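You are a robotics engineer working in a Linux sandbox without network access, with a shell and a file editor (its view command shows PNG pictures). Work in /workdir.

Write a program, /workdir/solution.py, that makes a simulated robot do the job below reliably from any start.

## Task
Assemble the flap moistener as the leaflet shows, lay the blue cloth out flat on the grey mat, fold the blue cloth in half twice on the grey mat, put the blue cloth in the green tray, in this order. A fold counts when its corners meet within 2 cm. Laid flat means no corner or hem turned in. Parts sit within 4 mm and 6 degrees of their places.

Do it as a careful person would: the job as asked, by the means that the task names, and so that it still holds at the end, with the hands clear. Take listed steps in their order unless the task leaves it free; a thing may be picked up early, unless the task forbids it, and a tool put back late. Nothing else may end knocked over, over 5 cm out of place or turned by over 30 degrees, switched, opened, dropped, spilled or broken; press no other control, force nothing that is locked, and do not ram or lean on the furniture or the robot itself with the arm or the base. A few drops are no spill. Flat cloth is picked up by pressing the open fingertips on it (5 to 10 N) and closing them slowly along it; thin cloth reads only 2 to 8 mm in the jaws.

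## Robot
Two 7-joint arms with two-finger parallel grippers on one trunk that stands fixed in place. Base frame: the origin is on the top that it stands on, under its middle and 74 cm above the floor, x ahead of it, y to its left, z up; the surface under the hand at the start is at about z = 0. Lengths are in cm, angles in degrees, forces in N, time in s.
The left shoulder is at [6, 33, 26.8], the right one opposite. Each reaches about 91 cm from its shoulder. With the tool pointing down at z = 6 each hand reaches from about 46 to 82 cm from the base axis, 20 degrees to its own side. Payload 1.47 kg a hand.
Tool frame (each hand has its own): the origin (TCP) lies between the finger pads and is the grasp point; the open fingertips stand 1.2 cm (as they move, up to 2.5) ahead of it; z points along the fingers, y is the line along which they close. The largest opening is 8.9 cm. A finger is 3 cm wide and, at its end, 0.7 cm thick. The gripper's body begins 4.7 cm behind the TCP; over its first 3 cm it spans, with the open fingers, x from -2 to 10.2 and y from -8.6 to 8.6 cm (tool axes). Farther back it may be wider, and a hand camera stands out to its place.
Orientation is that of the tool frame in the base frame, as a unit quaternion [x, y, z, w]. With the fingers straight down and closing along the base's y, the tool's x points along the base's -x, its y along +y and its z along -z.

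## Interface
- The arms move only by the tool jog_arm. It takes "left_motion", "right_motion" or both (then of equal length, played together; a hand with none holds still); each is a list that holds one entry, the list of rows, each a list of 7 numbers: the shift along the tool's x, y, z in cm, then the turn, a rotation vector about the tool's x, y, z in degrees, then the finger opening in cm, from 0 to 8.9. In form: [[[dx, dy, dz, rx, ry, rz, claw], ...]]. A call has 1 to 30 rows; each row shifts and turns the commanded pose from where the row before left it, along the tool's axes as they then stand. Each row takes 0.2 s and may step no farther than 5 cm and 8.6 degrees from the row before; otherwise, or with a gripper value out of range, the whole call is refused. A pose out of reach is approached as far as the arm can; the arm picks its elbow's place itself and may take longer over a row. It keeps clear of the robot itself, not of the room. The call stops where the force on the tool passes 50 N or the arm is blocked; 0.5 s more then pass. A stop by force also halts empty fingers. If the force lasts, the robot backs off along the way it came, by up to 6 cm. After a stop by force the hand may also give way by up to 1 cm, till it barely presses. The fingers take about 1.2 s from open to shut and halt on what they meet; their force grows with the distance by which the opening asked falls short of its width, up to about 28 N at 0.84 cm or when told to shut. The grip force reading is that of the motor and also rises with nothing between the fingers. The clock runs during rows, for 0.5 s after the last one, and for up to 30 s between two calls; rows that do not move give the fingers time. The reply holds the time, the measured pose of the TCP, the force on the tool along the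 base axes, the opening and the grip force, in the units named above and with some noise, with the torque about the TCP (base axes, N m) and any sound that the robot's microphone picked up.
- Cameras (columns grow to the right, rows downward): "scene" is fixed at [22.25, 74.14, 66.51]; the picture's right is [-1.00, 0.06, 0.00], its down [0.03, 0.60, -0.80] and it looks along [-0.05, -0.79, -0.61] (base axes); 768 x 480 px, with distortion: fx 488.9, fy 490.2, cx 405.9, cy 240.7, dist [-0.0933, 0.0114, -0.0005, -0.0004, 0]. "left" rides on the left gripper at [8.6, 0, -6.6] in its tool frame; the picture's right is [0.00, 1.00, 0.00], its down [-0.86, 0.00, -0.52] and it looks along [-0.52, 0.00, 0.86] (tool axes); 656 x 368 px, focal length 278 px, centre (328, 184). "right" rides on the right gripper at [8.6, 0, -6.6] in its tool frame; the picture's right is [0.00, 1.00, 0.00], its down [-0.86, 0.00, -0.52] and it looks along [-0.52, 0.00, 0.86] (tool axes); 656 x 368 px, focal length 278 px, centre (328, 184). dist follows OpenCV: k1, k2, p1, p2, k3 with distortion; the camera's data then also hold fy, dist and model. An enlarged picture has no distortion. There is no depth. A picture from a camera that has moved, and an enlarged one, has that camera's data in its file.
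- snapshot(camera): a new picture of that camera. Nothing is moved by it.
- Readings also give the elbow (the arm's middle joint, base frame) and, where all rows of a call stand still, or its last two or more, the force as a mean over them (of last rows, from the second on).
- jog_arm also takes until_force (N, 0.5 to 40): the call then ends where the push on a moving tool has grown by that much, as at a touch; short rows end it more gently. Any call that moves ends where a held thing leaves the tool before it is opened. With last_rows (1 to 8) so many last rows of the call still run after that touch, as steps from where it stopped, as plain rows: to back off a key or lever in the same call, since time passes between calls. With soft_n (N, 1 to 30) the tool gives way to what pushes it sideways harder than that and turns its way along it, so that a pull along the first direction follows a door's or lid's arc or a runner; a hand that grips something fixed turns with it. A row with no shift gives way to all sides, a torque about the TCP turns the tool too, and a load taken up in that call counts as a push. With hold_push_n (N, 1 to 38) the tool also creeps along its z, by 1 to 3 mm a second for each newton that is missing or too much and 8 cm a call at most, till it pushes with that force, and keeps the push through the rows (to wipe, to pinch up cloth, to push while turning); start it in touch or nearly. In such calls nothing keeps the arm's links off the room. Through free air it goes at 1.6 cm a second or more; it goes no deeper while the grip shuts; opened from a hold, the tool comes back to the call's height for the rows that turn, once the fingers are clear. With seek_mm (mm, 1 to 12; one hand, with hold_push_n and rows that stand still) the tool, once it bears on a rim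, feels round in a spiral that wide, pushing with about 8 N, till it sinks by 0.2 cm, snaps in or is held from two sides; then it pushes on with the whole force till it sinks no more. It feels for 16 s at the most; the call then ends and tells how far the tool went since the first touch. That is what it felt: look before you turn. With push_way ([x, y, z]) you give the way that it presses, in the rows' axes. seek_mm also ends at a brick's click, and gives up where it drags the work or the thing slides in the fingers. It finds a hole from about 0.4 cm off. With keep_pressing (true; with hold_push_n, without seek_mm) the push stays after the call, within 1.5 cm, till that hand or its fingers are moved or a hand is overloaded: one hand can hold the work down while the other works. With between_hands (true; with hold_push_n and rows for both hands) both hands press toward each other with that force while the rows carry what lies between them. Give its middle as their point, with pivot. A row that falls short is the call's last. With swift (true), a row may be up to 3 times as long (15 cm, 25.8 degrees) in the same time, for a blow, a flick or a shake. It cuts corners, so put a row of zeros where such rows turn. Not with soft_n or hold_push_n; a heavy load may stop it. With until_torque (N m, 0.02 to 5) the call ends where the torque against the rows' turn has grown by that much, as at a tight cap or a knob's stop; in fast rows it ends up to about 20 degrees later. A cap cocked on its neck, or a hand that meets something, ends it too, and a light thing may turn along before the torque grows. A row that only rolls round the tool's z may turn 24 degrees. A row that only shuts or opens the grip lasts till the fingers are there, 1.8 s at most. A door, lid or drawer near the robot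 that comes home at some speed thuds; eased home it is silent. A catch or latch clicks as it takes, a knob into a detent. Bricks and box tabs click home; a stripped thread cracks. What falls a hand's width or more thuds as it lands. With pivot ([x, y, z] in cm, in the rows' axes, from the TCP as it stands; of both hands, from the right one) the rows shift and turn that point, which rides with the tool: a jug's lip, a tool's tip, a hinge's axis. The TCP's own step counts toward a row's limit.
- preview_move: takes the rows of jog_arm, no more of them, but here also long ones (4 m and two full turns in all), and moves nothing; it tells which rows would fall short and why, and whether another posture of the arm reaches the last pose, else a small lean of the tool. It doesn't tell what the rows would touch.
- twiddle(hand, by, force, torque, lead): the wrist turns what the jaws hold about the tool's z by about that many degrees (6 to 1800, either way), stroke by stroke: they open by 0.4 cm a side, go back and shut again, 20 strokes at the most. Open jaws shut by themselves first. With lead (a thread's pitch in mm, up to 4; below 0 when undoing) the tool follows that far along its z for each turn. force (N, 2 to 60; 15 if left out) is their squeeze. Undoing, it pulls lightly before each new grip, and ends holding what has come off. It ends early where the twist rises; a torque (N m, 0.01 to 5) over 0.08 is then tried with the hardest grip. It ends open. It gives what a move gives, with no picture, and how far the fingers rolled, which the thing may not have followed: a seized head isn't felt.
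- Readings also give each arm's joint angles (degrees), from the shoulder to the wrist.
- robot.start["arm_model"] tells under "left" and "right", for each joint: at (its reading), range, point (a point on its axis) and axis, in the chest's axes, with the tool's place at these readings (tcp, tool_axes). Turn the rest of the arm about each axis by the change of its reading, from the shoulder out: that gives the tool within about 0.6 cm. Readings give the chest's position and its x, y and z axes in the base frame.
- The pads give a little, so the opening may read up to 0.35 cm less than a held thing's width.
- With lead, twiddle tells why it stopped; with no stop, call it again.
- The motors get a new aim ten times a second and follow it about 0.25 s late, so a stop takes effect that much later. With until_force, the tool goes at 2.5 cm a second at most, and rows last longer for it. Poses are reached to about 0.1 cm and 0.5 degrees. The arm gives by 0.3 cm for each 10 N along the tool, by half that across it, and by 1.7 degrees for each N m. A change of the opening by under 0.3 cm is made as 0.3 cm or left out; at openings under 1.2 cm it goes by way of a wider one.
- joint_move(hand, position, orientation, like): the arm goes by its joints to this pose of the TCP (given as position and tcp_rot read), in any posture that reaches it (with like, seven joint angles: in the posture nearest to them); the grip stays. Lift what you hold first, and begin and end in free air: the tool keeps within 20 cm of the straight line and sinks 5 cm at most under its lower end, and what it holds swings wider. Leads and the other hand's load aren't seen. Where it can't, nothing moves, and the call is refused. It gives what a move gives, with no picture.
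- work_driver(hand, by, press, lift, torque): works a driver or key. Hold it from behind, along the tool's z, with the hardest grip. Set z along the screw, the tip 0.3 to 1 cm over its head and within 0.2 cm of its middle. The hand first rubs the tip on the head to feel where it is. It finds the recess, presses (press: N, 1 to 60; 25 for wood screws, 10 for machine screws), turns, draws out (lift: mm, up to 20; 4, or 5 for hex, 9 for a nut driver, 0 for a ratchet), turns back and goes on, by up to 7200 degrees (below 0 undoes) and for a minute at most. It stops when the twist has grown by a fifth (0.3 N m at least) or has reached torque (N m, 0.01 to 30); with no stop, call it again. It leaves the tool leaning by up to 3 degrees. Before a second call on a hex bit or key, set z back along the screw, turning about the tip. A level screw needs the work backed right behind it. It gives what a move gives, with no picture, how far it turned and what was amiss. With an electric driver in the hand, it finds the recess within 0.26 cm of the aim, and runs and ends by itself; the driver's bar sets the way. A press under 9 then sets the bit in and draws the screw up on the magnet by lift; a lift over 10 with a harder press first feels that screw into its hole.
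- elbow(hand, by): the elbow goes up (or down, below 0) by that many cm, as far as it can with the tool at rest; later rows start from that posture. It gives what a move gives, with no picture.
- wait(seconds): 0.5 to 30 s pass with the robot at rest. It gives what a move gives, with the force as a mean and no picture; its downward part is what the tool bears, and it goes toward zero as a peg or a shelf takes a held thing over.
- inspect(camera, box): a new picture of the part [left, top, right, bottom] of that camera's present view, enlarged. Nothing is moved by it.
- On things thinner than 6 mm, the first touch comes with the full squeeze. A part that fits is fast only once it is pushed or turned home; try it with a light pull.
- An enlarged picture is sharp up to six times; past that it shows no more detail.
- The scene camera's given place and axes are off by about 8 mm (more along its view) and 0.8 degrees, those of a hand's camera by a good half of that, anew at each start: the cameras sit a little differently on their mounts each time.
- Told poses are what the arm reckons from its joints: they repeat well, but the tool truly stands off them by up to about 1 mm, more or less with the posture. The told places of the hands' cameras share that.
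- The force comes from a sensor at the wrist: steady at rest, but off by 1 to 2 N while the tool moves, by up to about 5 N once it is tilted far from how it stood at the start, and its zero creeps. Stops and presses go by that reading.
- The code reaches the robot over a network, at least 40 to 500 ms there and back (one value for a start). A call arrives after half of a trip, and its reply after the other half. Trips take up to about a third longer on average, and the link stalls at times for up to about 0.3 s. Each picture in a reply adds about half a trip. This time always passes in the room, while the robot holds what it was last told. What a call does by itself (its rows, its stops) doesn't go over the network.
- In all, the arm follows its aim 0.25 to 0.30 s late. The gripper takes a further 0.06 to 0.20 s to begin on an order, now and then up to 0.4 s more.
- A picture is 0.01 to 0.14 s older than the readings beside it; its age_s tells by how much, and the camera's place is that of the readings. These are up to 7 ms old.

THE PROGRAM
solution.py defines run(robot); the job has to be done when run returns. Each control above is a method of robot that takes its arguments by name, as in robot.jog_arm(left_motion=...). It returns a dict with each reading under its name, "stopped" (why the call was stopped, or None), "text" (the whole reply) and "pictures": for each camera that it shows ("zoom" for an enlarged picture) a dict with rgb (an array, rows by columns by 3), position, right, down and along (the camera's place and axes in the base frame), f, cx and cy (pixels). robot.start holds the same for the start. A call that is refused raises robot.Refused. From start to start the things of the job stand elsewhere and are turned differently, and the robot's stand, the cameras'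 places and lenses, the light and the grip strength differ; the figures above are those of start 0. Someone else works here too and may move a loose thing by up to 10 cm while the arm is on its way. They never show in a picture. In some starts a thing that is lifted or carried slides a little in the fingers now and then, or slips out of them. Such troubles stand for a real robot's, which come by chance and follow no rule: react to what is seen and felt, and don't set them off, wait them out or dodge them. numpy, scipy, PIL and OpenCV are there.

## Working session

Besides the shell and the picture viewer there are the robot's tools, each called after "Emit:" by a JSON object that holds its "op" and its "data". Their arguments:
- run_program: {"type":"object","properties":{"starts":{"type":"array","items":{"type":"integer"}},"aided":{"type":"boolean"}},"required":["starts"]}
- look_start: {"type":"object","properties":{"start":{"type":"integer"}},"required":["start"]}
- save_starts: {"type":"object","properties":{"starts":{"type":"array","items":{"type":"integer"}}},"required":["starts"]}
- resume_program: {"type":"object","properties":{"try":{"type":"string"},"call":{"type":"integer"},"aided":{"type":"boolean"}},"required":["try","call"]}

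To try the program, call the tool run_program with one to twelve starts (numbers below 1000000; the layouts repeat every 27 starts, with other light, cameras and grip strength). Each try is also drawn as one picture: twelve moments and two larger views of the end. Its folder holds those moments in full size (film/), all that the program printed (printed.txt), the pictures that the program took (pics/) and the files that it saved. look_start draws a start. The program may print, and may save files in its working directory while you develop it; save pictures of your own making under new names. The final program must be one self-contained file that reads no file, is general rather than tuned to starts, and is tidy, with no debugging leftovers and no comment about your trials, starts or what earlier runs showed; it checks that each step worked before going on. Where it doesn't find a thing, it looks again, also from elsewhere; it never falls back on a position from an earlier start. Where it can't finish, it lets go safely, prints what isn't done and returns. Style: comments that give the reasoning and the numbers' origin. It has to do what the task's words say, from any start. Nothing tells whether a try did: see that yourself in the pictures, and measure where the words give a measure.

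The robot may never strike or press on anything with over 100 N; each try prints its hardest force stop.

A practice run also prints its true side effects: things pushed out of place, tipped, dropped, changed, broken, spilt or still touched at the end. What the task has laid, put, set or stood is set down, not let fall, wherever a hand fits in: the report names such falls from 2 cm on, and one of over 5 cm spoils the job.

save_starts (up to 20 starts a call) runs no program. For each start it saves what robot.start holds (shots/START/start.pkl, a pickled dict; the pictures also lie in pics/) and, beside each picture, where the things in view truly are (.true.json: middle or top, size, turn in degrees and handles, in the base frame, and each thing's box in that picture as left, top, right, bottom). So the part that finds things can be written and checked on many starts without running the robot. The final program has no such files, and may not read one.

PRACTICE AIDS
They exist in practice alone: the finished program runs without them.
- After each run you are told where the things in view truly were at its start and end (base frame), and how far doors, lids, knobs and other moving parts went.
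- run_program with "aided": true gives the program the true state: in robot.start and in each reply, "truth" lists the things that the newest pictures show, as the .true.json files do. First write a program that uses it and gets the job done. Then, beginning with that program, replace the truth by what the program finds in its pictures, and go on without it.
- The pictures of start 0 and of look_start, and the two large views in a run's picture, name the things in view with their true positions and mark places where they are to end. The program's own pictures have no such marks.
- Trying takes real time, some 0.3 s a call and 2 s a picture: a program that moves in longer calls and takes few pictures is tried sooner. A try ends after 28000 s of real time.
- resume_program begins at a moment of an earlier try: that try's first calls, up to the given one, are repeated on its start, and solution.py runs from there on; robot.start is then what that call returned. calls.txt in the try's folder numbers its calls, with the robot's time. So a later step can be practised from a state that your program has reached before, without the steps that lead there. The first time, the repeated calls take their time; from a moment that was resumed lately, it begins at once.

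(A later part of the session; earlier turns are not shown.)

Emit:
{"op": "run_program", "data": {"starts": [0,1,3,4,6,8,13,15,17,19,20,21], "aided": true}}

```text
start 0: the program ran to its end; ended at 179 s after 89 calls; force stops 0; side effects: none; picture: runs/058_start0/film.png
truly, at the start (base frame, cm): moistener foot middle [4.8, -13.0, 0.8], turned -59.0 degrees; blue well middle [19.0, -33.0, 2.6], turned -69.0 degrees; felt wick middle [42.0, -31.9, 0.9], turned -134.0 degrees; white roller middle [28.2, -31.8, 2.2], turned 1.0 degrees; steel collar middle [34.0, -18.2, 0.6], turned -23.0 degrees; blue cloth middle [29.0, 13.5, 2.4], its own corners [[24.6, 15.4, 0.1], [26.5, 2.8, 0.3], [25.1, 12.8, 6.0], [27.4, 24.1, 0.1]], 23% lying open; green tray top [24.7, -52.2, 0.4], turned -89.0 degrees; green tray middle [24.7, -52.2, 1.1], turned -89.0 degrees; moistener leaflet middle [62.2, -27.9, 13.3], turned -101.0 degrees; roller chock middle [28.4, -31.8, 0.6], turned -89.0 degrees; light switch rocker middle [77.3, -66.0, 45.3], turned to 7.0 degrees (shut -7.0, open 7.0)
truly, at the end (base frame, cm): moistener foot middle [11.2, -18.2, 0.8], turned -64.0 degrees; blue well middle [18.3, -29.3, 2.6], turned -69.0 degrees; felt wick middle [42.0, -31.9, 0.9], turned -134.0 degrees; white roller middle [28.3, -31.8, 2.2], turned 0.0 degrees; steel collar middle [34.0, -18.2, 0.6], turned -23.0 degrees; blue cloth middle [29.0, 13.5, 2.4], its own corners [[24.6, 15.4, 0.1], [26.5, 2.8, 0.3], [25.1, 12.8, 6.0], [27.4, 24.1, 0.1]], 23% lying open; grey mat top [28.3, 9.0, 0.0], turned -90.0 degrees; green tray top [24.7, -52.2, 0.4], turned -89.0 degrees; moistener leaflet middle [62.2, -27.9, 13.3], turned -101.0 degrees; roller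 chock middle [28.4, -31.8, 0.6], turned -89.0 degrees
truly, parts that move: light switch rocker turns from -7 (shut) to 7 (open) degrees: 7 at the start, 7 to 7 on the way, 7 at the end
well: no hand can take the well to its place
well: no hand can take the well to its place
well: no hand can take the well to its place
well: no hand can take the well to its place
well: no hand can take the well to its place
well: no hand can take the well to its place
well: no hand can take the well to its place
well: no hand can take the well to its place
Giving up: the well is not in its place.
Not done: assemble the flap moistener; lay the cloth flat, fold it and put it in the tray.

start 1: the program ran to its end; ended at 1437 s after 635 calls; force stops 0; side effects: none; picture: runs/058_start1/film.png
truly, at the start (base frame, cm): moistener foot middle [19.8, -6.2, 0.8], turned -89.0 degrees; blue well middle [42.1, -23.9, 2.6], turned -5.0 degrees; felt wick middle [42.5, -6.4, 0.9], turned 162.0 degrees; white roller middle [27.7, -20.9, 2.2], turned -4.0 degrees; steel collar middle [14.1, -21.6, 0.6], turned -102.0 degrees; blue cloth middle [25.2, 21.4, 2.3], its own corners [[20.6, 22.4, 0.1], [25.5, 10.9, 0.2], [22.1, 20.7, 4.4], [19.8, 28.8, 0.1]], 22% lying open; grey mat top [28.3, 19.0, 0.0], turned -90.0 degrees; green tray top [26.7, -42.4, 0.4], turned -93.0 degrees; roller chock middle [27.9, -20.9, 0.6], turned -94.0 degrees; moistener leaflet middle [62.1, -18.4, 13.3], turned -82.0 degrees; green tray middle [26.7, -42.4, 1.1], turned -93.0 degrees
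truly, at the end (base frame, cm): moistener foot middle [19.8, -6.2, 0.8], turned -89.0 degrees; blue well middle [19.7, -6.2, 3.6], turned -89.0 degrees; white roller middle [19.7, -6.1, 5.2], turned 1.0 degrees; steel collar middle [19.7, -6.1, 6.0], turned 91.0 degrees; blue cloth middle [21.9, 15.3, 0.4], its own corners [[15.3, 28.8, 1.4], [17.7, 1.5, 0.7], [17.5, 3.2, 3.6], [20.6, 28.5, 1.1]], 45% lying open; grey mat top [28.3, 19.0, 0.0], turned -90.0 degrees; green tray top [26.7, -42.4, 0.4], turned -93.0 degrees; yellow t-shirt middle [28.8, 54.4, 5.2], its own corners (two of the hem, then the upper outer ends) [[38.5, 57.5, 4.9], [38.2, 51.0, 5.5], [31.6, 48.8, 5.0], [31.0, 60.0, 5.0]], the middle of its top edge [38.7, 54.5, 4.7], 28% lying open; roller chock middle [27.8, -20.9, 0.6], turned -94.0 degrees; folded yellow t-shirt middle [30.6, 53.8, 3.0], turned -89.0 degrees; folded yellow t-shirt middle [30.1, 54.2, 1.0], turned -91.0 degrees
cloth: the cloth does not come taut
cloth: the cloth does not come taut
cloth: the right arm cannot reach its aim
cloth: the cloth does not come taut
Giving up: the cloth is not folded in the tray.
Not done: lay the cloth flat, fold it and put it in the tray.

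start 3: the program ran to its end; ended at 1262 s after 586 calls; force stops 0; side effects: none; picture: runs/058_start3/film.png
truly, at the start (base frame, cm): moistener foot middle [19.2, -39.1, 0.8], turned 60.0 degrees; blue well middle [33.7, -48.3, 2.6], turned -84.0 degrees; felt wick middle [53.1, -32.0, 0.9], turned -149.0 degrees; white roller middle [38.5, -33.4, 2.2], turned 46.0 degrees; steel collar middle [44.3, -18.9, 0.6], turned -71.0 degrees; blue cloth middle [13.6, -7.1, 2.3], its own corners [[9.0, -9.0, 0.3], [19.6, -15.6, 0.2], [11.3, -12.6, 4.6], [5.7, -2.5, 0.1]], 22% lying open; green tray top [53.7, -55.8, 0.4], turned -43.0 degrees; moistener leaflet middle [61.0, -8.6, 13.3], turned -52.0 degrees; roller chock middle [38.7, -33.3, 0.6], turned -44.0 degrees
truly, at the end (base frame, cm): moistener foot middle [24.4, -41.4, 0.8], turned 44.0 degrees; blue well middle [24.4, -41.4, 3.6], turned -137.0 degrees; white roller middle [24.3, -41.5, 5.2], turned 133.0 degrees; steel collar middle [24.4, -41.4, 6.0], turned 43.0 degrees; blue cloth middle [25.4, 0.8, 1.4], its own corners [[17.9, 2.9, 0.4], [20.7, 9.4, 0.1], [23.9, -7.5, 0.1], [30.1, -6.6, 0.7]], 33% lying open; grey mat top [13.6, -9.0, 0.0], turned -45.0 degrees; green tray top [53.7, -55.8, 0.4], turned -43.0 degrees; moistener leaflet middle [61.0, -8.6, 13.3], turned -52.0 degrees; folded yellow t-shirt middle [-9.3, 17.2, 3.0], turned -44.0 degrees; yellow t-shirt middle [-11.0, 16.4, 5.2], its own corners (two of the hem, then the upper outer ends) [[-6.4, 25.5, 4.9], [-2.1, 20.6, 5.5], [-5.2, 14.4, 5.0], [-13.5, 21.9, 5.0]], the middle of its top edge [-4.1, 23.5, 4.7], 28% lying open; folded yellow t-shirt middle [-10.0, 17.2, 1.0], turned -46.0 degrees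; roller chock middle [38.7, -33.3, 0.6], turned -44.0 degrees
cloth: stopped in row 11 (left hand): the held thing left the tool
cloth: stopped in row 24 (right hand): the held thing left the tool
cloth: stopped in row 21 (left hand): the arm was blocked (forearm on something outside)
cloth: the cloth slipped out of the fingers
Giving up: the cloth is not folded in the tray.
Not done: lay the cloth flat, fold it and put it in the tray.

start 4: the program ran to its end; ended at 275 s after 166 calls; force stops 1, the hardest at 50 N; side effects: moistener well is still touched; picture: runs/058_start4/film.png
truly, at the start (base frame, cm): moistener foot middle [20.0, -5.3, 0.8], turned -138.0 degrees; blue well middle [10.2, -19.6, 2.6], turned -179.0 degrees; felt wick middle [37.7, -20.2, 0.9], turned 110.0 degrees; white roller middle [28.0, -20.0, 2.2], turned 12.0 degrees; steel collar middle [38.0, -6.5, 0.6], turned -105.0 degrees; blue cloth middle [21.4, 25.7, 2.3], its own corners [[16.3, 27.6, 0.3], [19.1, 15.5, 0.2], [17.5, 24.9, 4.7], [18.8, 31.7, 0.1]], 21% lying open; green tray top [27.6, -38.2, 0.4], turned -86.0 degrees; moistener leaflet middle [57.7, -17.2, 13.3], turned -82.0 degrees; roller chock middle [28.1, -19.9, 0.6], turned -79.0 degrees; green tray middle [27.6, -38.2, 1.1], turned -86.0 degrees
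truly, at the end (base frame, cm): moistener foot middle [20.0, -5.3, 0.8], turned -138.0 degrees; blue well middle [27.1, -11.8, 32.9], turned 147.0 degrees; felt wick middle [27.0, -11.8, 31.7], turned 46.0 degrees; white roller middle [28.0, -20.0, 2.2], turned 12.0 degrees; steel collar middle [38.0, -6.5, 0.6], turned -105.0 degrees; blue cloth middle [21.4, 25.7, 2.3], its own corners [[16.3, 27.6, 0.3], [19.1, 15.5, 0.2], [17.5, 24.9, 4.7], [18.8, 31.7, 0.1]], 21% lying open; green tray top [27.6, -38.2, 0.4], turned -86.0 degrees; roller chock middle [28.1, -19.9, 0.6], turned -79.0 degrees; moistener leaflet middle [57.7, -17.2, 13.3], turned -82.0 degrees; green tray middle [27.6, -38.2, 1.1], turned -86.0 degrees
wick: not seen in its place
wick: the fingers met something beside the wick
wick: the fingers met something beside the wick
wick: the fingers met something beside the wick
wick: the fingers met something beside the wick
wick: the fingers met something beside the wick
wick: the fingers met something beside the wick
wick: the fingers met something beside the wick
Giving up: the wick is not in its place.
Not done: assemble the flap moistener; lay the cloth flat, fold it and put it in the tray.

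start 6: the program ran to its end; ended at 278 s after 170 calls; force stops 1, the hardest at 50 N; side effects: none; picture: runs/058_start6/film.png
truly, at the start (base frame, cm): moistener foot middle [46.1, 12.2, 0.8], turned 31.0 degrees; blue well middle [48.9, 32.4, 2.6], turned 53.0 degrees; felt wick middle [60.2, 22.5, 0.9], turned -66.0 degrees; white roller middle [39.4, 44.5, 2.2], turned 143.0 degrees; steel collar middle [36.3, 24.8, 0.6], turned -70.0 degrees; blue cloth middle [20.0, 0.9, 2.6], its own corners [[21.3, -3.1, 1.6], [29.0, 7.0, 0.2], [24.6, -2.3, 3.0], [14.4, -7.9, 0.1]], 21% lying open; grey mat top [16.0, 6.6, 0.0], turned 45.0 degrees; green tray top [58.7, 52.0, 0.4], turned 39.0 degrees; moistener leaflet middle [26.9, 58.4, 13.3], turned 39.0 degrees; roller chock middle [39.3, 44.6, 0.6], turned 52.0 degrees; green tray middle [58.7, 52.0, 1.1], turned 39.0 degrees
truly, at the end (base frame, cm): moistener foot middle [46.1, 12.2, 0.8], turned 31.0 degrees; blue well middle [46.1, 12.2, 3.6], turned 31.0 degrees; felt wick middle [46.2, 12.2, 2.4], turned -94.0 degrees; white roller middle [39.4, 44.5, 2.2], turned 143.0 degrees; steel collar middle [36.3, 24.8, 0.6], turned -70.0 degrees; blue cloth middle [20.0, 0.9, 2.6], its own corners [[21.3, -3.1, 1.6], [29.0, 7.0, 0.2], [24.6, -2.3, 3.0], [14.4, -7.9, 0.1]], 21% lying open; grey mat top [16.0, 6.6, 0.0], turned 45.0 degrees; green tray top [58.7, 52.0, 0.4], turned 39.0 degrees
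wick: not seen in its place
wick: the fingers met something beside the wick
wick: the fingers met something beside the wick
wick: the wick does not stay put
wick: the fingers met something beside the wick
wick: the fingers met something beside the wick
wick: the fingers met something beside the wick
wick: the fingers met something beside the wick
Giving up: the wick is not in its place.
Not done: assemble the flap moistener; lay the cloth flat, fold it and put it in the tray.

start 8: the program ran to its end; ended at 1454 s after 637 calls; force stops 0; side effects: none; picture: runs/058_start8/film.png
truly, at the start (base frame, cm): moistener foot middle [26.1, -35.0, 0.8], turned 104.0 degrees; blue well middle [41.0, -55.2, 2.6], turned 144.0 degrees; felt wick middle [49.0, -23.8, 0.9], turned 147.0 degrees; white roller middle [42.1, -42.0, 2.2], turned 47.0 degrees; steel collar middle [43.0, -30.4, 0.6], turned 126.0 degrees; blue cloth middle [7.1, -14.3, 2.7], its own corners [[4.7, -15.5, 0.1], [16.2, -20.2, 0.4], [4.2, -16.8, 4.2], [-2.1, -11.6, 0.1]], 18% lying open; grey mat top [13.6, -9.0, 0.0], turned -45.0 degrees; green tray top [60.3, -50.9, 0.4], turned -39.0 degrees; moistener leaflet middle [63.4, -13.7, 13.3], turned -47.0 degrees; roller chock middle [42.2, -41.8, 0.6], turned -43.0 degrees; green tray middle [60.3, -50.9, 1.1], turned -39.0 degrees
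truly, at the end (base frame, cm): moistener foot middle [26.1, -35.0, 0.8], turned 104.0 degrees; blue well middle [26.1, -34.9, 3.6], turned 104.0 degrees; white roller middle [26.0, -34.8, 5.2], turned 14.0 degrees; steel collar middle [26.0, -34.9, 6.0], turned 105.0 degrees; blue cloth middle [29.3, 14.4, 1.0], its own corners [[25.3, 8.4, 0.6], [35.3, 21.1, 0.1], [33.0, -1.3, 1.4], [27.9, 14.1, 0.6]], 32% lying open; grey mat top [13.6, -9.0, 0.0], turned -45.0 degrees; green tray top [60.3, -50.9, 0.4], turned -39.0 degrees; roller chock middle [42.1, -41.9, 0.6], turned -43.0 degrees; folded yellow t-shirt middle [-9.3, 17.2, 3.0], turned -44.0 degrees; yellow t-shirt middle [-11.0, 16.4, 5.2], its own corners (two of the hem, then the upper outer ends) [[-6.4, 25.5, 4.9], [-2.1, 20.6, 5.5], [-5.2, 14.4, 5.0], [-13.5, 21.9, 5.0]], the middle of its top edge [-4.1, 23.5, 4.7], 28% lying open; green tray middle [60.3, -50.9, 1.1], turned -39.0 degrees; folded yellow t-shirt middle [-10.0, 17.2, 1.0], turned -46.0 degrees; moistener leaflet middle [63.4, -13.7, 13.3], turned -47.0 degrees
roller: the roller slipped
cloth: the cloth is not to be seen
cloth: the hands have no room to lay the cloth
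cloth: stopped in row 14 (right hand): the held thing left the tool
cloth: stopped in row 3 (left hand): the held thing left the tool
cloth: the cloth slipped out of the fingers
cloth: the cloth does not come taut
cloth: the cloth does not come taut
Giving up: the cloth is not folded in the tray.
Not done: lay the cloth flat, fold it and put it in the tray.

start 13: the program ran to its end; ended at 1457 s after 596 calls; force stops 0; side effects: none; picture: runs/058_start13/film.png
truly, at the start (base frame, cm): moistener foot middle [11.2, -6.9, 0.8], turned -97.0 degrees; blue well middle [21.1, -21.2, 2.6], turned -96.0 degrees; felt wick middle [6.6, -19.4, 0.9], turned 94.0 degrees; white roller middle [28.4, -27.7, 2.2], turned -5.0 degrees; steel collar middle [36.2, -7.3, 0.6], turned 14.0 degrees; blue cloth middle [25.8, 22.7, 2.3], its own corners [[21.4, 24.4, 0.4], [24.5, 12.3, 0.2], [22.0, 21.9, 4.5], [22.3, 32.1, 0.1]], 22% lying open; grey mat top [28.3, 19.0, 0.0], turned -90.0 degrees; green tray top [34.4, -45.7, 0.4], turned -90.0 degrees; green tray middle [34.4, -45.7, 1.1], turned -90.0 degrees; roller chock middle [28.6, -27.7, 0.6], turned -96.0 degrees; moistener leaflet middle [63.9, -14.8, 13.3], turned -88.0 degrees
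truly, at the end (base frame, cm): moistener foot middle [11.2, -6.9, 0.8], turned -97.0 degrees; blue well middle [11.2, -6.8, 3.6], turned -97.0 degrees; white roller middle [11.1, -6.8, 5.2], turned -7.0 degrees; steel collar middle [11.2, -6.7, 6.0], turned 83.0 degrees; blue cloth middle [29.4, 7.6, 0.5], its own corners [[22.2, 0.6, 1.1], [24.6, 0.7, 1.4], [22.3, 1.9, 0.2], [23.2, 2.2, 1.1]], 27% lying open; grey mat top [28.3, 19.0, 0.0], turned -90.0 degrees; green tray top [34.4, -45.7, 0.4], turned -90.0 degrees; roller chock middle [28.6, -27.8, 0.6], turned -96.0 degrees; moistener leaflet middle [63.9, -14.8, 13.3], turned -88.0 degrees
well: the well has slid too far in the fingers
cloth: stopped in row 1 (left hand): the arm was blocked (arm near the other arm)
cloth: the right arm cannot reach its aim
Giving up: the cloth is not folded in the tray.
Not done: lay the cloth flat, fold it and put it in the tray.

start 15: the program ran to its end; ended at 1463 s after 640 calls; force stops 0; side effects: none; picture: runs/058_start15/film.png
truly, at the start (base frame, cm): moistener foot middle [16.9, -5.3, 0.8], turned -115.0 degrees; blue well middle [4.6, -11.0, 2.6], turned -70.0 degrees; felt wick middle [44.3, -8.3, 0.9], turned -24.0 degrees; white roller middle [32.4, -24.0, 2.2], turned 16.0 degrees; steel collar middle [33.6, -6.8, 0.6], turned 83.0 degrees; blue cloth middle [25.4, 22.5, 2.5], its own corners [[21.5, 25.0, 0.1], [22.7, 12.0, 0.2], [21.7, 23.0, 3.9], [26.9, 35.5, 0.1]], 24% lying open; grey mat top [28.3, 19.0, 0.0], turned -90.0 degrees; moistener leaflet middle [60.6, -14.5, 13.3], turned -92.0 degrees; roller chock middle [32.5, -23.9, 0.6], turned -75.0 degrees; green tray middle [28.8, -43.8, 1.1], turned -97.0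 degrees
truly, at the end (base frame, cm): moistener foot middle [16.9, -5.3, 0.8], turned -115.0 degrees; blue well middle [16.9, -5.3, 3.6], turned 64.0 degrees; white roller middle [16.9, -5.3, 5.2], turned 154.0 degrees; steel collar middle [16.9, -5.2, 6.0], turned 64.0 degrees; blue cloth middle [34.5, 4.7, 0.5], its own corners [[26.6, -1.1, 0.1], [40.6, 12.2, 1.0], [27.2, -2.8, 0.5], [27.8, -1.5, 1.0]], 27% lying open; grey mat top [28.3, 19.0, 0.0], turned -90.0 degrees; green tray top [28.8, -43.8, 0.4], turned -97.0 degrees; moistener leaflet middle [60.6, -14.5, 13.3], turned -92.0 degrees; roller chock middle [32.4, -23.8, 0.6], turned -72.0 degrees; green tray middle [28.8, -43.8, 1.1], turned -97.0 degrees
truly, parts that move: light switch rocker turns from -7 (shut) to 7 (open) degrees: 7 at the start, 7 to 7 on the way, 7 at the end
roller: the roller slipped
cloth: stopped in row 19 (right hand): the held thing left the tool
cloth: the left arm cannot reach its aim
Giving up: the cloth is not folded in the tray.
Not done: lay the cloth flat, fold it and put it in the tray.

start 17: the program ran to its end; ended at 1355 s after 630 calls; force stops 0; side effects: none; picture: runs/058_start17/film.png
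truly, at the start (base frame, cm): moistener foot middle [10.7, -11.5, 0.8], turned -59.0 degrees; blue well middle [28.2, -19.4, 2.6], turned -13.0 degrees; felt wick middle [41.9, -30.9, 0.9], turned -46.0 degrees; white roller middle [28.2, -30.2, 2.2], turned 11.0 degrees; steel collar middle [39.4, -18.7, 0.6], turned -66.0 degrees; blue cloth middle [27.2, 13.6, 2.4], its own corners [[25.1, 16.6, 0.1], [24.3, 3.1, 0.2], [23.0, 14.8, 4.7], [25.2, 24.0, 0.1]], 21% lying open; moistener leaflet middle [60.9, -22.1, 13.3], turned -101.0 degrees; green tray middle [27.2, -48.7, 1.1], turned -82.0 degrees; roller chock middle [28.3, -30.2, 0.6], turned -79.0 degrees
truly, at the end (base frame, cm): moistener foot middle [10.7, -11.5, 0.8], turned -59.0 degrees; blue well middle [10.7, -11.5, 3.6], turned 121.0 degrees; white roller middle [10.8, -11.5, 5.2], turned 31.0 degrees; steel collar middle [10.6, -11.5, 6.0], turned -59.0 degrees; blue cloth middle [30.6, 7.7, 0.2], its own corners [[17.3, -5.9, 1.4], [17.1, 20.7, 0.5], [44.6, 22.1, 0.1], [43.4, -4.7, 0.1]], 98% lying open; grey mat top [28.3, 14.0, 0.0], turned -90.0 degrees; green tray top [27.2, -48.7, 0.4], turned -82.0 degrees; yellow t-shirt middle [28.8, 49.4, 5.2], its own corners (two of the hem, then the upper outer ends) [[38.5, 52.5, 4.9], [38.2, 46.0, 5.5], [31.6, 43.8, 5.0], [31.0, 55.0, 5.0]], the middle of its top edge [38.7, 49.5, 4.7], 28% lying open; folded yellow t-shirt middle [30.6, 48.8, 3.0], turned -89.0 degrees; folded yellow t-shirt middle [30.1, 49.2, 1.0], turned -91.0 degrees
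cloth: the left arm cannot reach its aim
Giving up: the cloth is not folded in the tray.
Not done: lay the cloth flat, fold it and put it in the tray.

start 19: the program ran to its end; ended at 1366 s after 586 calls; force stops 0; side effects: none; picture: runs/058_start19/film.png
truly, at the start (base frame, cm): moistener foot middle [26.6, -10.8, 0.8], turned -168.0 degrees; blue well middle [15.2, -22.6, 2.6], turned -116.0 degrees; felt wick middle [35.9, -24.7, 0.9], turned 96.0 degrees; white roller middle [28.5, -26.7, 2.2], turned 17.0 degrees; steel collar middle [41.6, -7.7, 0.6], turned -32.0 degrees; green tray top [26.9, -45.1, 0.4], turned -90.0 degrees; moistener leaflet middle [65.4, -18.2, 13.3], turned -86.0 degrees; roller chock middle [28.6, -26.6, 0.6], turned -73.0 degrees; green tray middle [26.9, -45.1, 1.1], turned -90.0 degrees
truly, at the end (base frame, cm): moistener foot middle [26.6, -10.8, 0.8], turned -168.0 degrees; blue well middle [26.6, -10.9, 3.6], turned -168.0 degrees; white roller middle [26.6, -10.9, 5.2], turned 102.0 degrees; steel collar middle [26.6, -10.9, 6.0], turned 12.0 degrees; blue cloth middle [44.3, 19.5, 0.6], its own corners [[29.0, 18.3, 1.0], [46.2, 38.1, 0.3], [38.7, 22.6, 0.3], [46.6, 3.0, 0.7]], 59% lying open; grey mat top [28.3, 19.0, 0.0], turned -90.0 degrees; green tray top [26.9, -45.1, 0.4], turned -90.0 degrees; yellow t-shirt middle [28.8, 54.4, 5.2], its own corners (two of the hem, then the upper outer ends) [[38.5, 57.5, 4.9], [38.2, 51.0, 5.5], [31.6, 48.8, 5.0], [31.0, 60.0, 5.0]], the middle of its top edge [38.7, 54.5, 4.7], 28% lying open; folded yellow t-shirt middle [30.6, 53.8, 3.0], turned -89.0 degrees; folded yellow t-shirt middle [30.1, 54.2, 1.0], turned -91.0 degrees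; roller chock middle [28.6, -26.6, 0.6], turned -73.0 degrees; moistener leaflet middle [65.4, -18.2, 13.3], turned -86.0 degrees
Giving up: the cloth is not folded in the tray.
Not done: lay the cloth flat, fold it and put it in the tray.

start 20: the program ran to its end; ended at 356 s after 182 calls; force stops 4, the hardest at 57 N; side effects: none; picture: runs/058_start20/film.png
truly, at the start (base frame, cm): moistener foot middle [16.2, -2.3, 0.8], turned 66.0 degrees; blue well middle [20.2, -18.7, 2.6], turned -66.0 degrees; felt wick middle [42.0, -7.3, 0.9], turned -39.0 degrees; white roller middle [42.8, -18.8, 2.2], turned 34.0 degrees; steel collar middle [32.2, -4.3, 0.6], turned -10.0 degrees; blue cloth middle [31.3, 26.6, 2.1], its own corners [[28.0, 27.6, 0.1], [31.1, 15.6, 0.2], [28.5, 27.5, 4.7], [28.5, 38.4, 0.2]], 27% lying open; grey mat top [28.3, 24.0, 0.0], turned -90.0 degrees; green tray top [31.8, -38.0, 0.4], turned -89.0 degrees; moistener leaflet middle [59.5, -15.5, 13.3], turned -93.0 degrees; roller chock middle [43.0, -18.7, 0.6], turned -56.0 degrees; green tray middle [31.8, -38.0, 1.1], turned -89.0 degrees
truly, at the end (base frame, cm): moistener foot middle [16.2, -2.3, 0.8], turned 66.0 degrees; blue well middle [16.3, -2.3, 3.6], turned -114.0 degrees; felt wick middle [16.3, -2.3, 2.4], turned 146.0 degrees; white roller middle [42.8, -18.8, 2.2], turned 34.0 degrees; steel collar middle [32.2, -4.3, 0.6], turned -10.0 degrees; blue cloth middle [31.3, 26.6, 2.1], its own corners [[28.0, 27.6, 0.1], [31.1, 15.6, 0.2], [28.5, 27.5, 4.7], [28.5, 38.4, 0.2]], 27% lying open; grey mat top [28.3, 24.0, 0.0], turned -90.0 degrees; green tray top [31.8, -38.0, 0.4], turned -89.0 degrees; roller chock middle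 [43.0, -18.7, 0.6], turned -56.0 degrees; moistener leaflet middle [59.5, -15.5, 13.3], turned -93.0 degrees; green tray middle [31.8, -38.0, 1.1], turned -89.0 degrees
wick: not seen in its place
wick: the fingers met something beside the wick
wick: the fingers met something beside the wick
wick: the fingers met something beside the wick
wick: the fingers met something beside the wick
wick: the fingers met something beside the wick
wick: the fingers met something beside the wick
wick: the fingers met something beside the wick
Giving up: the wick is not in its place.
Not done: assemble the flap moistener; lay the cloth flat, fold it and put it in the tray.

start 21: the program ran to its end; ended at 1671 s after 640 calls; force stops 0; side effects: none; picture: runs/058_start21/film.png
truly, at the start (base frame, cm): moistener foot middle [11.3, -8.0, 0.8], turned -108.0 degrees; blue well middle [19.5, -21.3, 2.6], turned 32.0 degrees; felt wick middle [43.1, -11.3, 0.9], turned 94.0 degrees; white roller middle [32.1, -25.8, 2.2], turned 29.0 degrees; steel collar middle [29.5, -10.0, 0.6], turned -170.0 degrees; blue cloth middle [28.9, 18.6, 2.7], its own corners [[24.4, 19.4, 0.1], [30.7, 7.9, 0.2], [23.3, 17.4, 4.6], [25.7, 30.3, 0.1]], 23% lying open; moistener leaflet middle [62.0, -19.1, 13.3], turned -78.0 degrees; roller chock middle [32.3, -25.8, 0.6], turned -61.0 degrees; green tray middle [28.3, -43.4, 1.1], turned -93.0 degrees
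truly, at the end (base frame, cm): moistener foot middle [11.3, -8.0, 0.8], turned -108.0 degrees; blue well middle [11.3, -8.1, 3.6], turned -107.0 degrees; white roller middle [11.2, -8.0, 5.2], turned -18.0 degrees; steel collar middle [11.2, -8.1, 6.0], turned -108.0 degrees; blue cloth middle [28.3, 8.8, 1.5], its own corners [[22.5, 13.4, 0.1], [29.8, 24.3, 2.6], [28.6, 6.8, 0.2], [28.5, -6.6, 0.6]], 36% lying open; grey mat top [28.3, 19.0, 0.0], turned -90.0 degrees; green tray top [28.3, -43.4, 0.4], turned -93.0 degrees; roller chock middle [32.2, -25.8, 0.6], turned -61.0 degrees; moistener leaflet middle [62.0, -19.1, 13.3], turned -78.0 degrees
wick: the wick has slid too far in the fingers
wick: the right arm has no free way to [19. -7. 10.]
collar: no hand gets a view of [11. -8.  4.]
cloth: stopped in row 8 (right hand): the held thing left the tool
cloth: the cloth does not come taut
cloth: the left arm cannot reach its aim
Giving up: the cloth is not folded in the tray.
Not done: lay the cloth flat, fold it and put it in the tray.
```

```bash
cd /workdir/dev; cat cl.py; python3 cl.py 058_start13 058_start17 | cut -c1-200
```

```text
import sys,re
for r in sys.argv[1:]:
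    print('==',r); on=False
    for l in open(f'/workdir/runs/{r}/log.txt'):
        on|='CLOTH BEGINS' in l
        if not on or ' release ' in l: continue
        l=re.sub(r' +',' ',l.rstrip())
        if 'look truth' in l: tr=l.split(']] ')[1].split()[0]; continue
        m=re.search(r' pinched (\w)\w+ \+(\S+) .* o (\S+) f',l)
        if m:
            if float(m[3])<0.15 or m[2]!='0.0': print(' pinch',m[1],m[2],m[3])
            continue
        l=re.sub(r' hems \[.*','',l); l=re.sub(r'(\.\d)\d+',r'\1',l) if 'look area' not in l else l[:l.index(' long')]+re.sub(r'(\.\d)\d+',r'\1',l[l.index(' long'):])+' T'+tr
        if 'look area' in l and float(l.split()[3])<0.85 and abs(float(l.split()[3])-0.5)>0.04 and abs(float(l.split()[3])-0.26)>0.025: l=l[:l.index(' sides')]
        print(l.replace('look area ','A').replace('[ ','[').replace(' ]',']')[:140])
== 058_start13
156 CLOTH BEGINS 273.1
160 A0.22 long 20
170 trail
173 A0.53 long 36 sides [29.4 10.0 41.9 25.1] cut [1.9 2.1 1.2 12.3] over 2.4 T0.53
184 stretch 33.5 [0. -2.8 0.2] [0. 2.8 0.]
187 spread 34.0 False True
190 A0.62 long 37
 pinch r 0.0 0.13
 pinch r 0.6 0.29
206 PRINT cloth: stopped in row 1 (left hand): the arm was blocked (arm near the other arm); the commanded pose is now the measured one; loo
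216 A0.61 long 37
226 stretch 24.3 [0.2 -2.2 0.2] [0.5 1. 0.7]
229 spread 24.0 False True (6s)
233 A0.96 long 39 sides [28.1 27.6 28.1 28.1] cut [0.6 2.2 -0.0 1.1] over 8.2 T0.94
239 stroke [25.8 9.0] 7.8 True
245 stroke [53.5 38.3] 6.5 True
248 A0.97 long 39 sides [28.1 27.5 28.3 28.3] cut [0.6 1.9 0.0 0.7] over 8.6 T0.96
254 stroke [25.9 9.0] 7.1 True
256 A0.98 long 39 sides [27.5 28.4 28.5 28.3] cut [1.7 -0.0 0.9 0.5] over 5.6 T0.97
262 stroke [22.9 6.1] 6.7 True
268 stroke [50.9 35.8] 6.5 True
274 A0.99 long 40 sides [28.4 27.9 28.4 28.5] cut [0.5 1.8 -0.0 0.9] over 1.4 T0.98
284 stretch 24.6 [0.1 -1.7 -0.1] [0.5 0. 0.2]
287 spread 24.0 True True
291 A0.99 long 40 sides [28.1 28.0 28.6 29.0] cut [0.5 1.1 0.3 2.1] over 8.8 T0.99
291 stroke [53.8 10.1] 6.5 False
297 PRINT cloth: the right arm cannot reach its aim; looking again
306 A1.00 long 40 sides [28.3 28.1 28.6 28.8] cut [0.5 1.1 0.3 1.2] over 8.7 T0.99
306 stroke [53.7 10.2] 6.5 False
315 stroke [25.4 39.4] 6.5 True
318 A1.00 long 40 sides [28.3 28.1 28.5 29.0] cut [0.5 1.1 0.3 1.2] over 8.7 T0.99
318 stroke [53.8 10.2] 6.5 False
318 stroke [25.4 39.6] 6.5 False
318 plan_next -1.5
324 bring [39.6 24.7] -> [30.3 15.0]
327 A1.02 long 41 sides [28.9 28.6 28.7 28.6] cut [1.0 0.4 1.0 0.4] over -0.2 T0.99
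327 stroke [16.3 29.6] 6.5 False
334 stroke [45.0 0.4] 6.5 True
337 A1.02 long 41 sides [28.6 28.7 28.6 28.9] cut [0.4 0.4 0.3 1.0] over -0.2 T0.99
337 stroke [16.4 29.6] 6.5 False
337 plan_next -0.4
349 fold toward 179 lean [array([-19., -19.]), array([-0., -0.])]
352 A0.51 long 32 sides [14.2 28.8 14.4 28.8] cut [0.3 0.3 0.5 0.5] over -4.1 T0.5
 ## folds 1 carried 0 ways [179] misfit 0.5 D 1.7 (xy 0.9) 0.9 (xy 0.5)
352 stroke [16.5 29.3] 6.5 False
352 stroke [16.1 0.5] 6.5 False
352 plan_next -1.5
359 bring [23.5 14.7] -> [28.3 15.0]
362 A0.51 long 32 sides [28.5 14.6 28.9 14.3] cut [0.4 0.4 0.4 0.3] over -4.6 T0.5
 ## folds 1 carried 0 ways [180] misfit 0.5 D 1.5 (xy 0.8) 1.0 (xy 0.4)
362 plan_next 0.7
370 still_there True [20. 0.7 21. 1.]
372 left_behind left 0.0
374 left_behind right 0.0
378 fold toward -89 lean [array([32., 17.]), array([32., -14.])]
381 A0.26 long 20 sides [14.2 14.2 14.4 14.2] cut [0.1 0.1 0.3 0.2] over -4.3 T0.26
 ## folds 2 carried 0 ways [-179, -89] misfit 0.2 D 2.2 xy 2.1
387 stroke [21.1 0.3] 6.5 True
390 A0.25 long 20 sides [14.2 14.2 14.4 14.2] cut [0.1 0.1 0.3 0.2] over -4.3 T0.25
 ## folds 2 carried 0 ways [-180, -90] misfit 0.2 D 1.7 xy 1.4
392 plan_next 1.3
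399 left_behind right 0.0
404 carry
406 A0.29 long 23
 ## folds 2 carried 1 ways [-180, -90] misfit 7.9 D 18.4 xy 18.4
415 trail
419 A0.41 long 35
430 stretch 36.9 [0.3 -2.8 0.] [0. 2.2 0.1]
433 spread 34.0 False True
438 A0.48 long 33 sides [25.0 38.6 11.7 15.4] cut [-0.0 3.1 2.8 0.6] over 9.5 T0.48
445 still_there True [29. 1. 23. 0.7]
450 stretch 18.8 [1.6 -0.8 0.1] [-0.9 -0.6 -0.3]
453 spread 24.0 False True
456 A0.68 long 34
467 stretch 23.5 [0. -0.2 0.] [0.6 -0.2 0.1]
470 spread 24.0 False True
474 A0.95 long 39 sides [28.3 27.8 28.3 26.9] cut [1.2 1.1 0.6 1.7] over 4.0 T0.94
480 stroke [21.2 21.3] 6.5 True
487 stroke [21.4 -7.0] 6.5 True
493 stroke [48.1 22.0] 6.8 True
496 A0.97 long 39 sides [28.3 28.5 28.4 27.2] cut [0.2 0.6 0.6 1.4] over 4.0 T0.96
502 stroke [48.4 22.1] 6.5 True
505 A0.98 long 39 sides [28.4 28.5 28.3 27.3] cut [0.3 0.6 0.6 1.5] over 4.0 T0.96
511 stroke [48.4 22.0] 6.5 True
514 A0.98 long 39 sides [28.5 28.6 28.2 27.2] cut [0.3 0.7 0.6 1.4] over 4.1 T0.96
526 stretch 27.8 [-0.2 -0.4 -1.1] [1.3 -0.3 0.]
529 spread 24.0 True True (5s)
533 A1.00 long 40 sides [28.6 28.5 28.4 28.6] cut [0.5 0.2 1.2 0.3] over 3.7 T0.99
540 stroke [48.5 -7.2] 6.5 True
543 A1.01 long 40 sides [28.5 28.6 28.4 28.6] cut [0.4 0.3 0.5 0.3] over 3.7 T1.0
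543 plan_next -0.5
549 bring [34.1 6.7] -> [30.3 15.0]
551 A1.02 long 40 sides [28.6 28.8 28.8 28.8] cut [0.0 0.5 0.2 0.4] over -0.2 T0.98
551 plan_next -0.4
563 fold toward -180 lean [array([-19., -19.]), array([10., -10.])]
566 A0.51 long 32 sides [29.2 14.5 28.9 14.2] cut [0.9 0.8 0.4 0.1] over -3.8 T0.51
 ## folds 1 carried 0 ways [-180] misfit 0.9 D 1.7 (xy 1.7) 1.0 (xy 0.8)
566 stroke [15.6 29.2] 6.5 False
566 stroke [15.6 -0.] 6.5 False
566 plan_next -1.5
573 bring [22.9 14.5] -> [28.3 15.0]
576 A0.52 long 32 sides [28.9 14.6 28.7 14.3] cut [0.9 0.6 0.7 0.1] over -4.6 T0.52
 ## folds 1 carried 0 ways [180] misfit 0.6 D 1.7 (xy 1.7) 1.2 (xy 0.9)
576 plan_next 0.5
586 left_behind left 0.0
588 left_behind right 0.0
592 fold toward -88 lean [array([33., 17.]), array([32., -14.])]
592 PRINT Giving up: the cloth is not folded in the tray.
596 PRINT Not done: lay the cloth flat, fold it and put it in the tray.
== 058_start17
126 CLOTH BEGINS 189.4
128 A0.20 long 21
132 still_there True [29. 0.8 17. 1.]
137 trail
139 A0.44 long 34
149 stretch 31.9 [-1.9 -1.4 0.] [1.8 1.4 0.1]
152 spread 34.0 False True
155 A0.59 long 34
 pinch r 0.0 0.00
 pinch r 0.6 0.20
172 PRINT cloth: the left arm cannot reach its aim; looking again
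190 A0.20 long 20
 pinch l 0.0 0.04
 pinch l 0.6 0.29
205 trail
207 A0.34 long 28
216 trail
218 A0.35 long 28
227 trail
229 A0.40 long 27
238 trail
240 A0.31 long 30
244 still_there True [22. 0.6 22. 1.]
249 trail
251 A0.36 long 31
261 stretch 29.3 [-1.3 -1.5 0.] [1.6 1.1 0.6]
264 spread 34.0 False True
267 A0.29 long 34
 pinch l 0.0 0.00
 pinch l 0.6 0.33
281 trail
283 A0.33 long 31
287 still_there True [39. 0.5 25. 0.8]
292 trail
296 A0.43 long 28
 pinch l 0.0 0.00
 pinch l 0.6 0.33
309 trail
311 A0.37 long 31
317 still_there True [27. 0.8 23. 1.]
 pinch r 0.0 0.00
 pinch r 0.6 0.40
325 stretch 31.0 [0.5 -2.7 0.] [0.4 2. 0.5]
328 spread 34.0 False True
331 A0.54 long 31
341 stretch 27.8 [0.3 -2.1 0.2] [0.5 1.6 0.4]
344 spread 24.0 False True
347 A0.54 long 34
358 stretch 20.6 [1.9 -0.3 0.2] [-1.5 -0.5 0.3]
361 spread 24.0 False True
365 A0.92 long 38 sides [28.7 26.9 26.4 27.8] cut [0.7 1.4 1.6 1.1] over 3.3 T0.9
376 stretch 25.3 [1.8 -0.4 0.] [-1.5 -0.5 0.5]
379 spread 24.0 True True
383 A0.94 long 39 sides [27.4 27.6 28.1 27.7] cut [0.9 1.0 1.0 1.9] over 4.4 T0.92
389 stroke [20.9 19.0] 6.5 True
396 stroke [21.8 -8.3] 6.5 True
402 stroke [49.5 -8.8] 6.5 True
408 stroke [48.6 19.3] 7.0 True
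411 A0.96 long 41 sides [27.3 27.4 28.3 28.2] cut [0.1 0.4 0.7 0.4] over 4.7 T0.94
421 stretch 24.9 [-0.3 -1.7 -0.2] [0.6 1. 0.5]
424 spread 24.0 True True
427 A0.96 long 40 sides [27.4 27.8 28.4 28.4] cut [0.8 1.6 0.8 0.5] over 4.1 T0.95
427 stroke [19.4 -10.0] 6.5 False
434 stroke [46.9 -9.7] 6.5 True
440 stroke [49.2 17.9] 6.5 True
442 A0.97 long 40 sides [27.8 27.1 28.6 28.6] cut [1.0 0.8 0.6 0.8] over 8.5 T0.95
448 stroke [23.4 -12.9] 6.5 True
452 A0.97 long 40 sides [27.7 27.1 28.4 28.6] cut [0.7 0.8 0.6 0.7] over 8.5 T0.95
462 stretch 24.7 [-1.1 -0.5 -0.4] [2. -0.5 0.4]
465 spread 24.0 True True
469 A0.95 long 40 sides [27.2 27.3 28.3 28.3] cut [0.5 1.4 1.0 0.9] over 3.2 T0.93
477 stroke [47.2 -9.8] 6.5 True
483 stroke [48.3 17.4] 6.5 True
491 stroke [20.1 19.3] 6.5 True
494 A0.97 long 41 sides [27.5 27.6 28.2 28.3] cut [0.5 0.1 0.8 0.8] over 3.3 T0.95
505 stretch 24.4 [1.8 -0.4 -0.3] [-1.2 -0.4 0.3]
508 spread 24.0 True True (3s)
511 A0.92 long 40 sides [27.1 28.9 25.9 27.4] cut [0.7 0.3 0.9 0.2] over 4.1 T0.89
 pinch r 0.0 0.09
 pinch r 0.6 0.24
525 stretch 23.0 [-0.7 -2.6 -0.2] [0.7 1.5 0.3]
528 spread 24.0 True True
531 A0.90 long 38 sides [28.0 27.3 27.5 25.3] cut [0.1 1.7 0.4 1.1] over 3.2 T0.88
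542 stretch 24.4 [-0.6 -1.1 0.1] [0.6 -0.1 0.1]
545 spread 24.0 False True
548 A0.91 long 40 sides [28.1 28.1 25.4 27.4] cut [1.5 0.9 1.4 0.0] over 4.2 T0.9
558 stretch 22.7 [-0.1 -1.8 0.1] [0.5 1.4 0.]
561 spread 24.0 True True
564 A0.97 long 41 sides [28.4 28.5 28.5 27.8] cut [2.7 1.2 1.8 0.7] over 2.3 T0.95
570 stroke [18.6 19.4] 8.7 True
570 stroke [18.9 -8.9] 6.5 False
576 stroke [47.4 -7.3] 6.8 True
582 stroke [46.4 21.2] 6.5 True
584 A0.99 long 41 sides [28.4 28.4 28.5 28.] cut [1.2 1.1 1.2 0.7] over 2.3 T0.96
592 stroke [18.7 19.4] 6.5 True
592 stroke [19. -8.9] 6.5 False
599 stroke [47.4 -7.3] 6.5 True
601 A0.99 long 41 sides [28.4 28.4 28.6 28.1] cut [1.2 1.1 1.2 0.7] over 2.3 T0.97
610 stroke [18.7 19.4] 6.5 True
610 stroke [19.0 -8.9] 6.5 False
617 stroke [47.4 -7.4] 6.5 True
619 A0.99 long 41 sides [28.4 28.5 28.6 28.0] cut [1.1 1.1 1.2 0.7] over 2.4 T0.97
619 plan_next 0.4
627 bring [33.1 6.0] -> [30.1 7.9]
627 PRINT Giving up: the cloth is not folded in the tray.
630 PRINT Not done: lay the cloth flat, fold it and put it in the tray.
```

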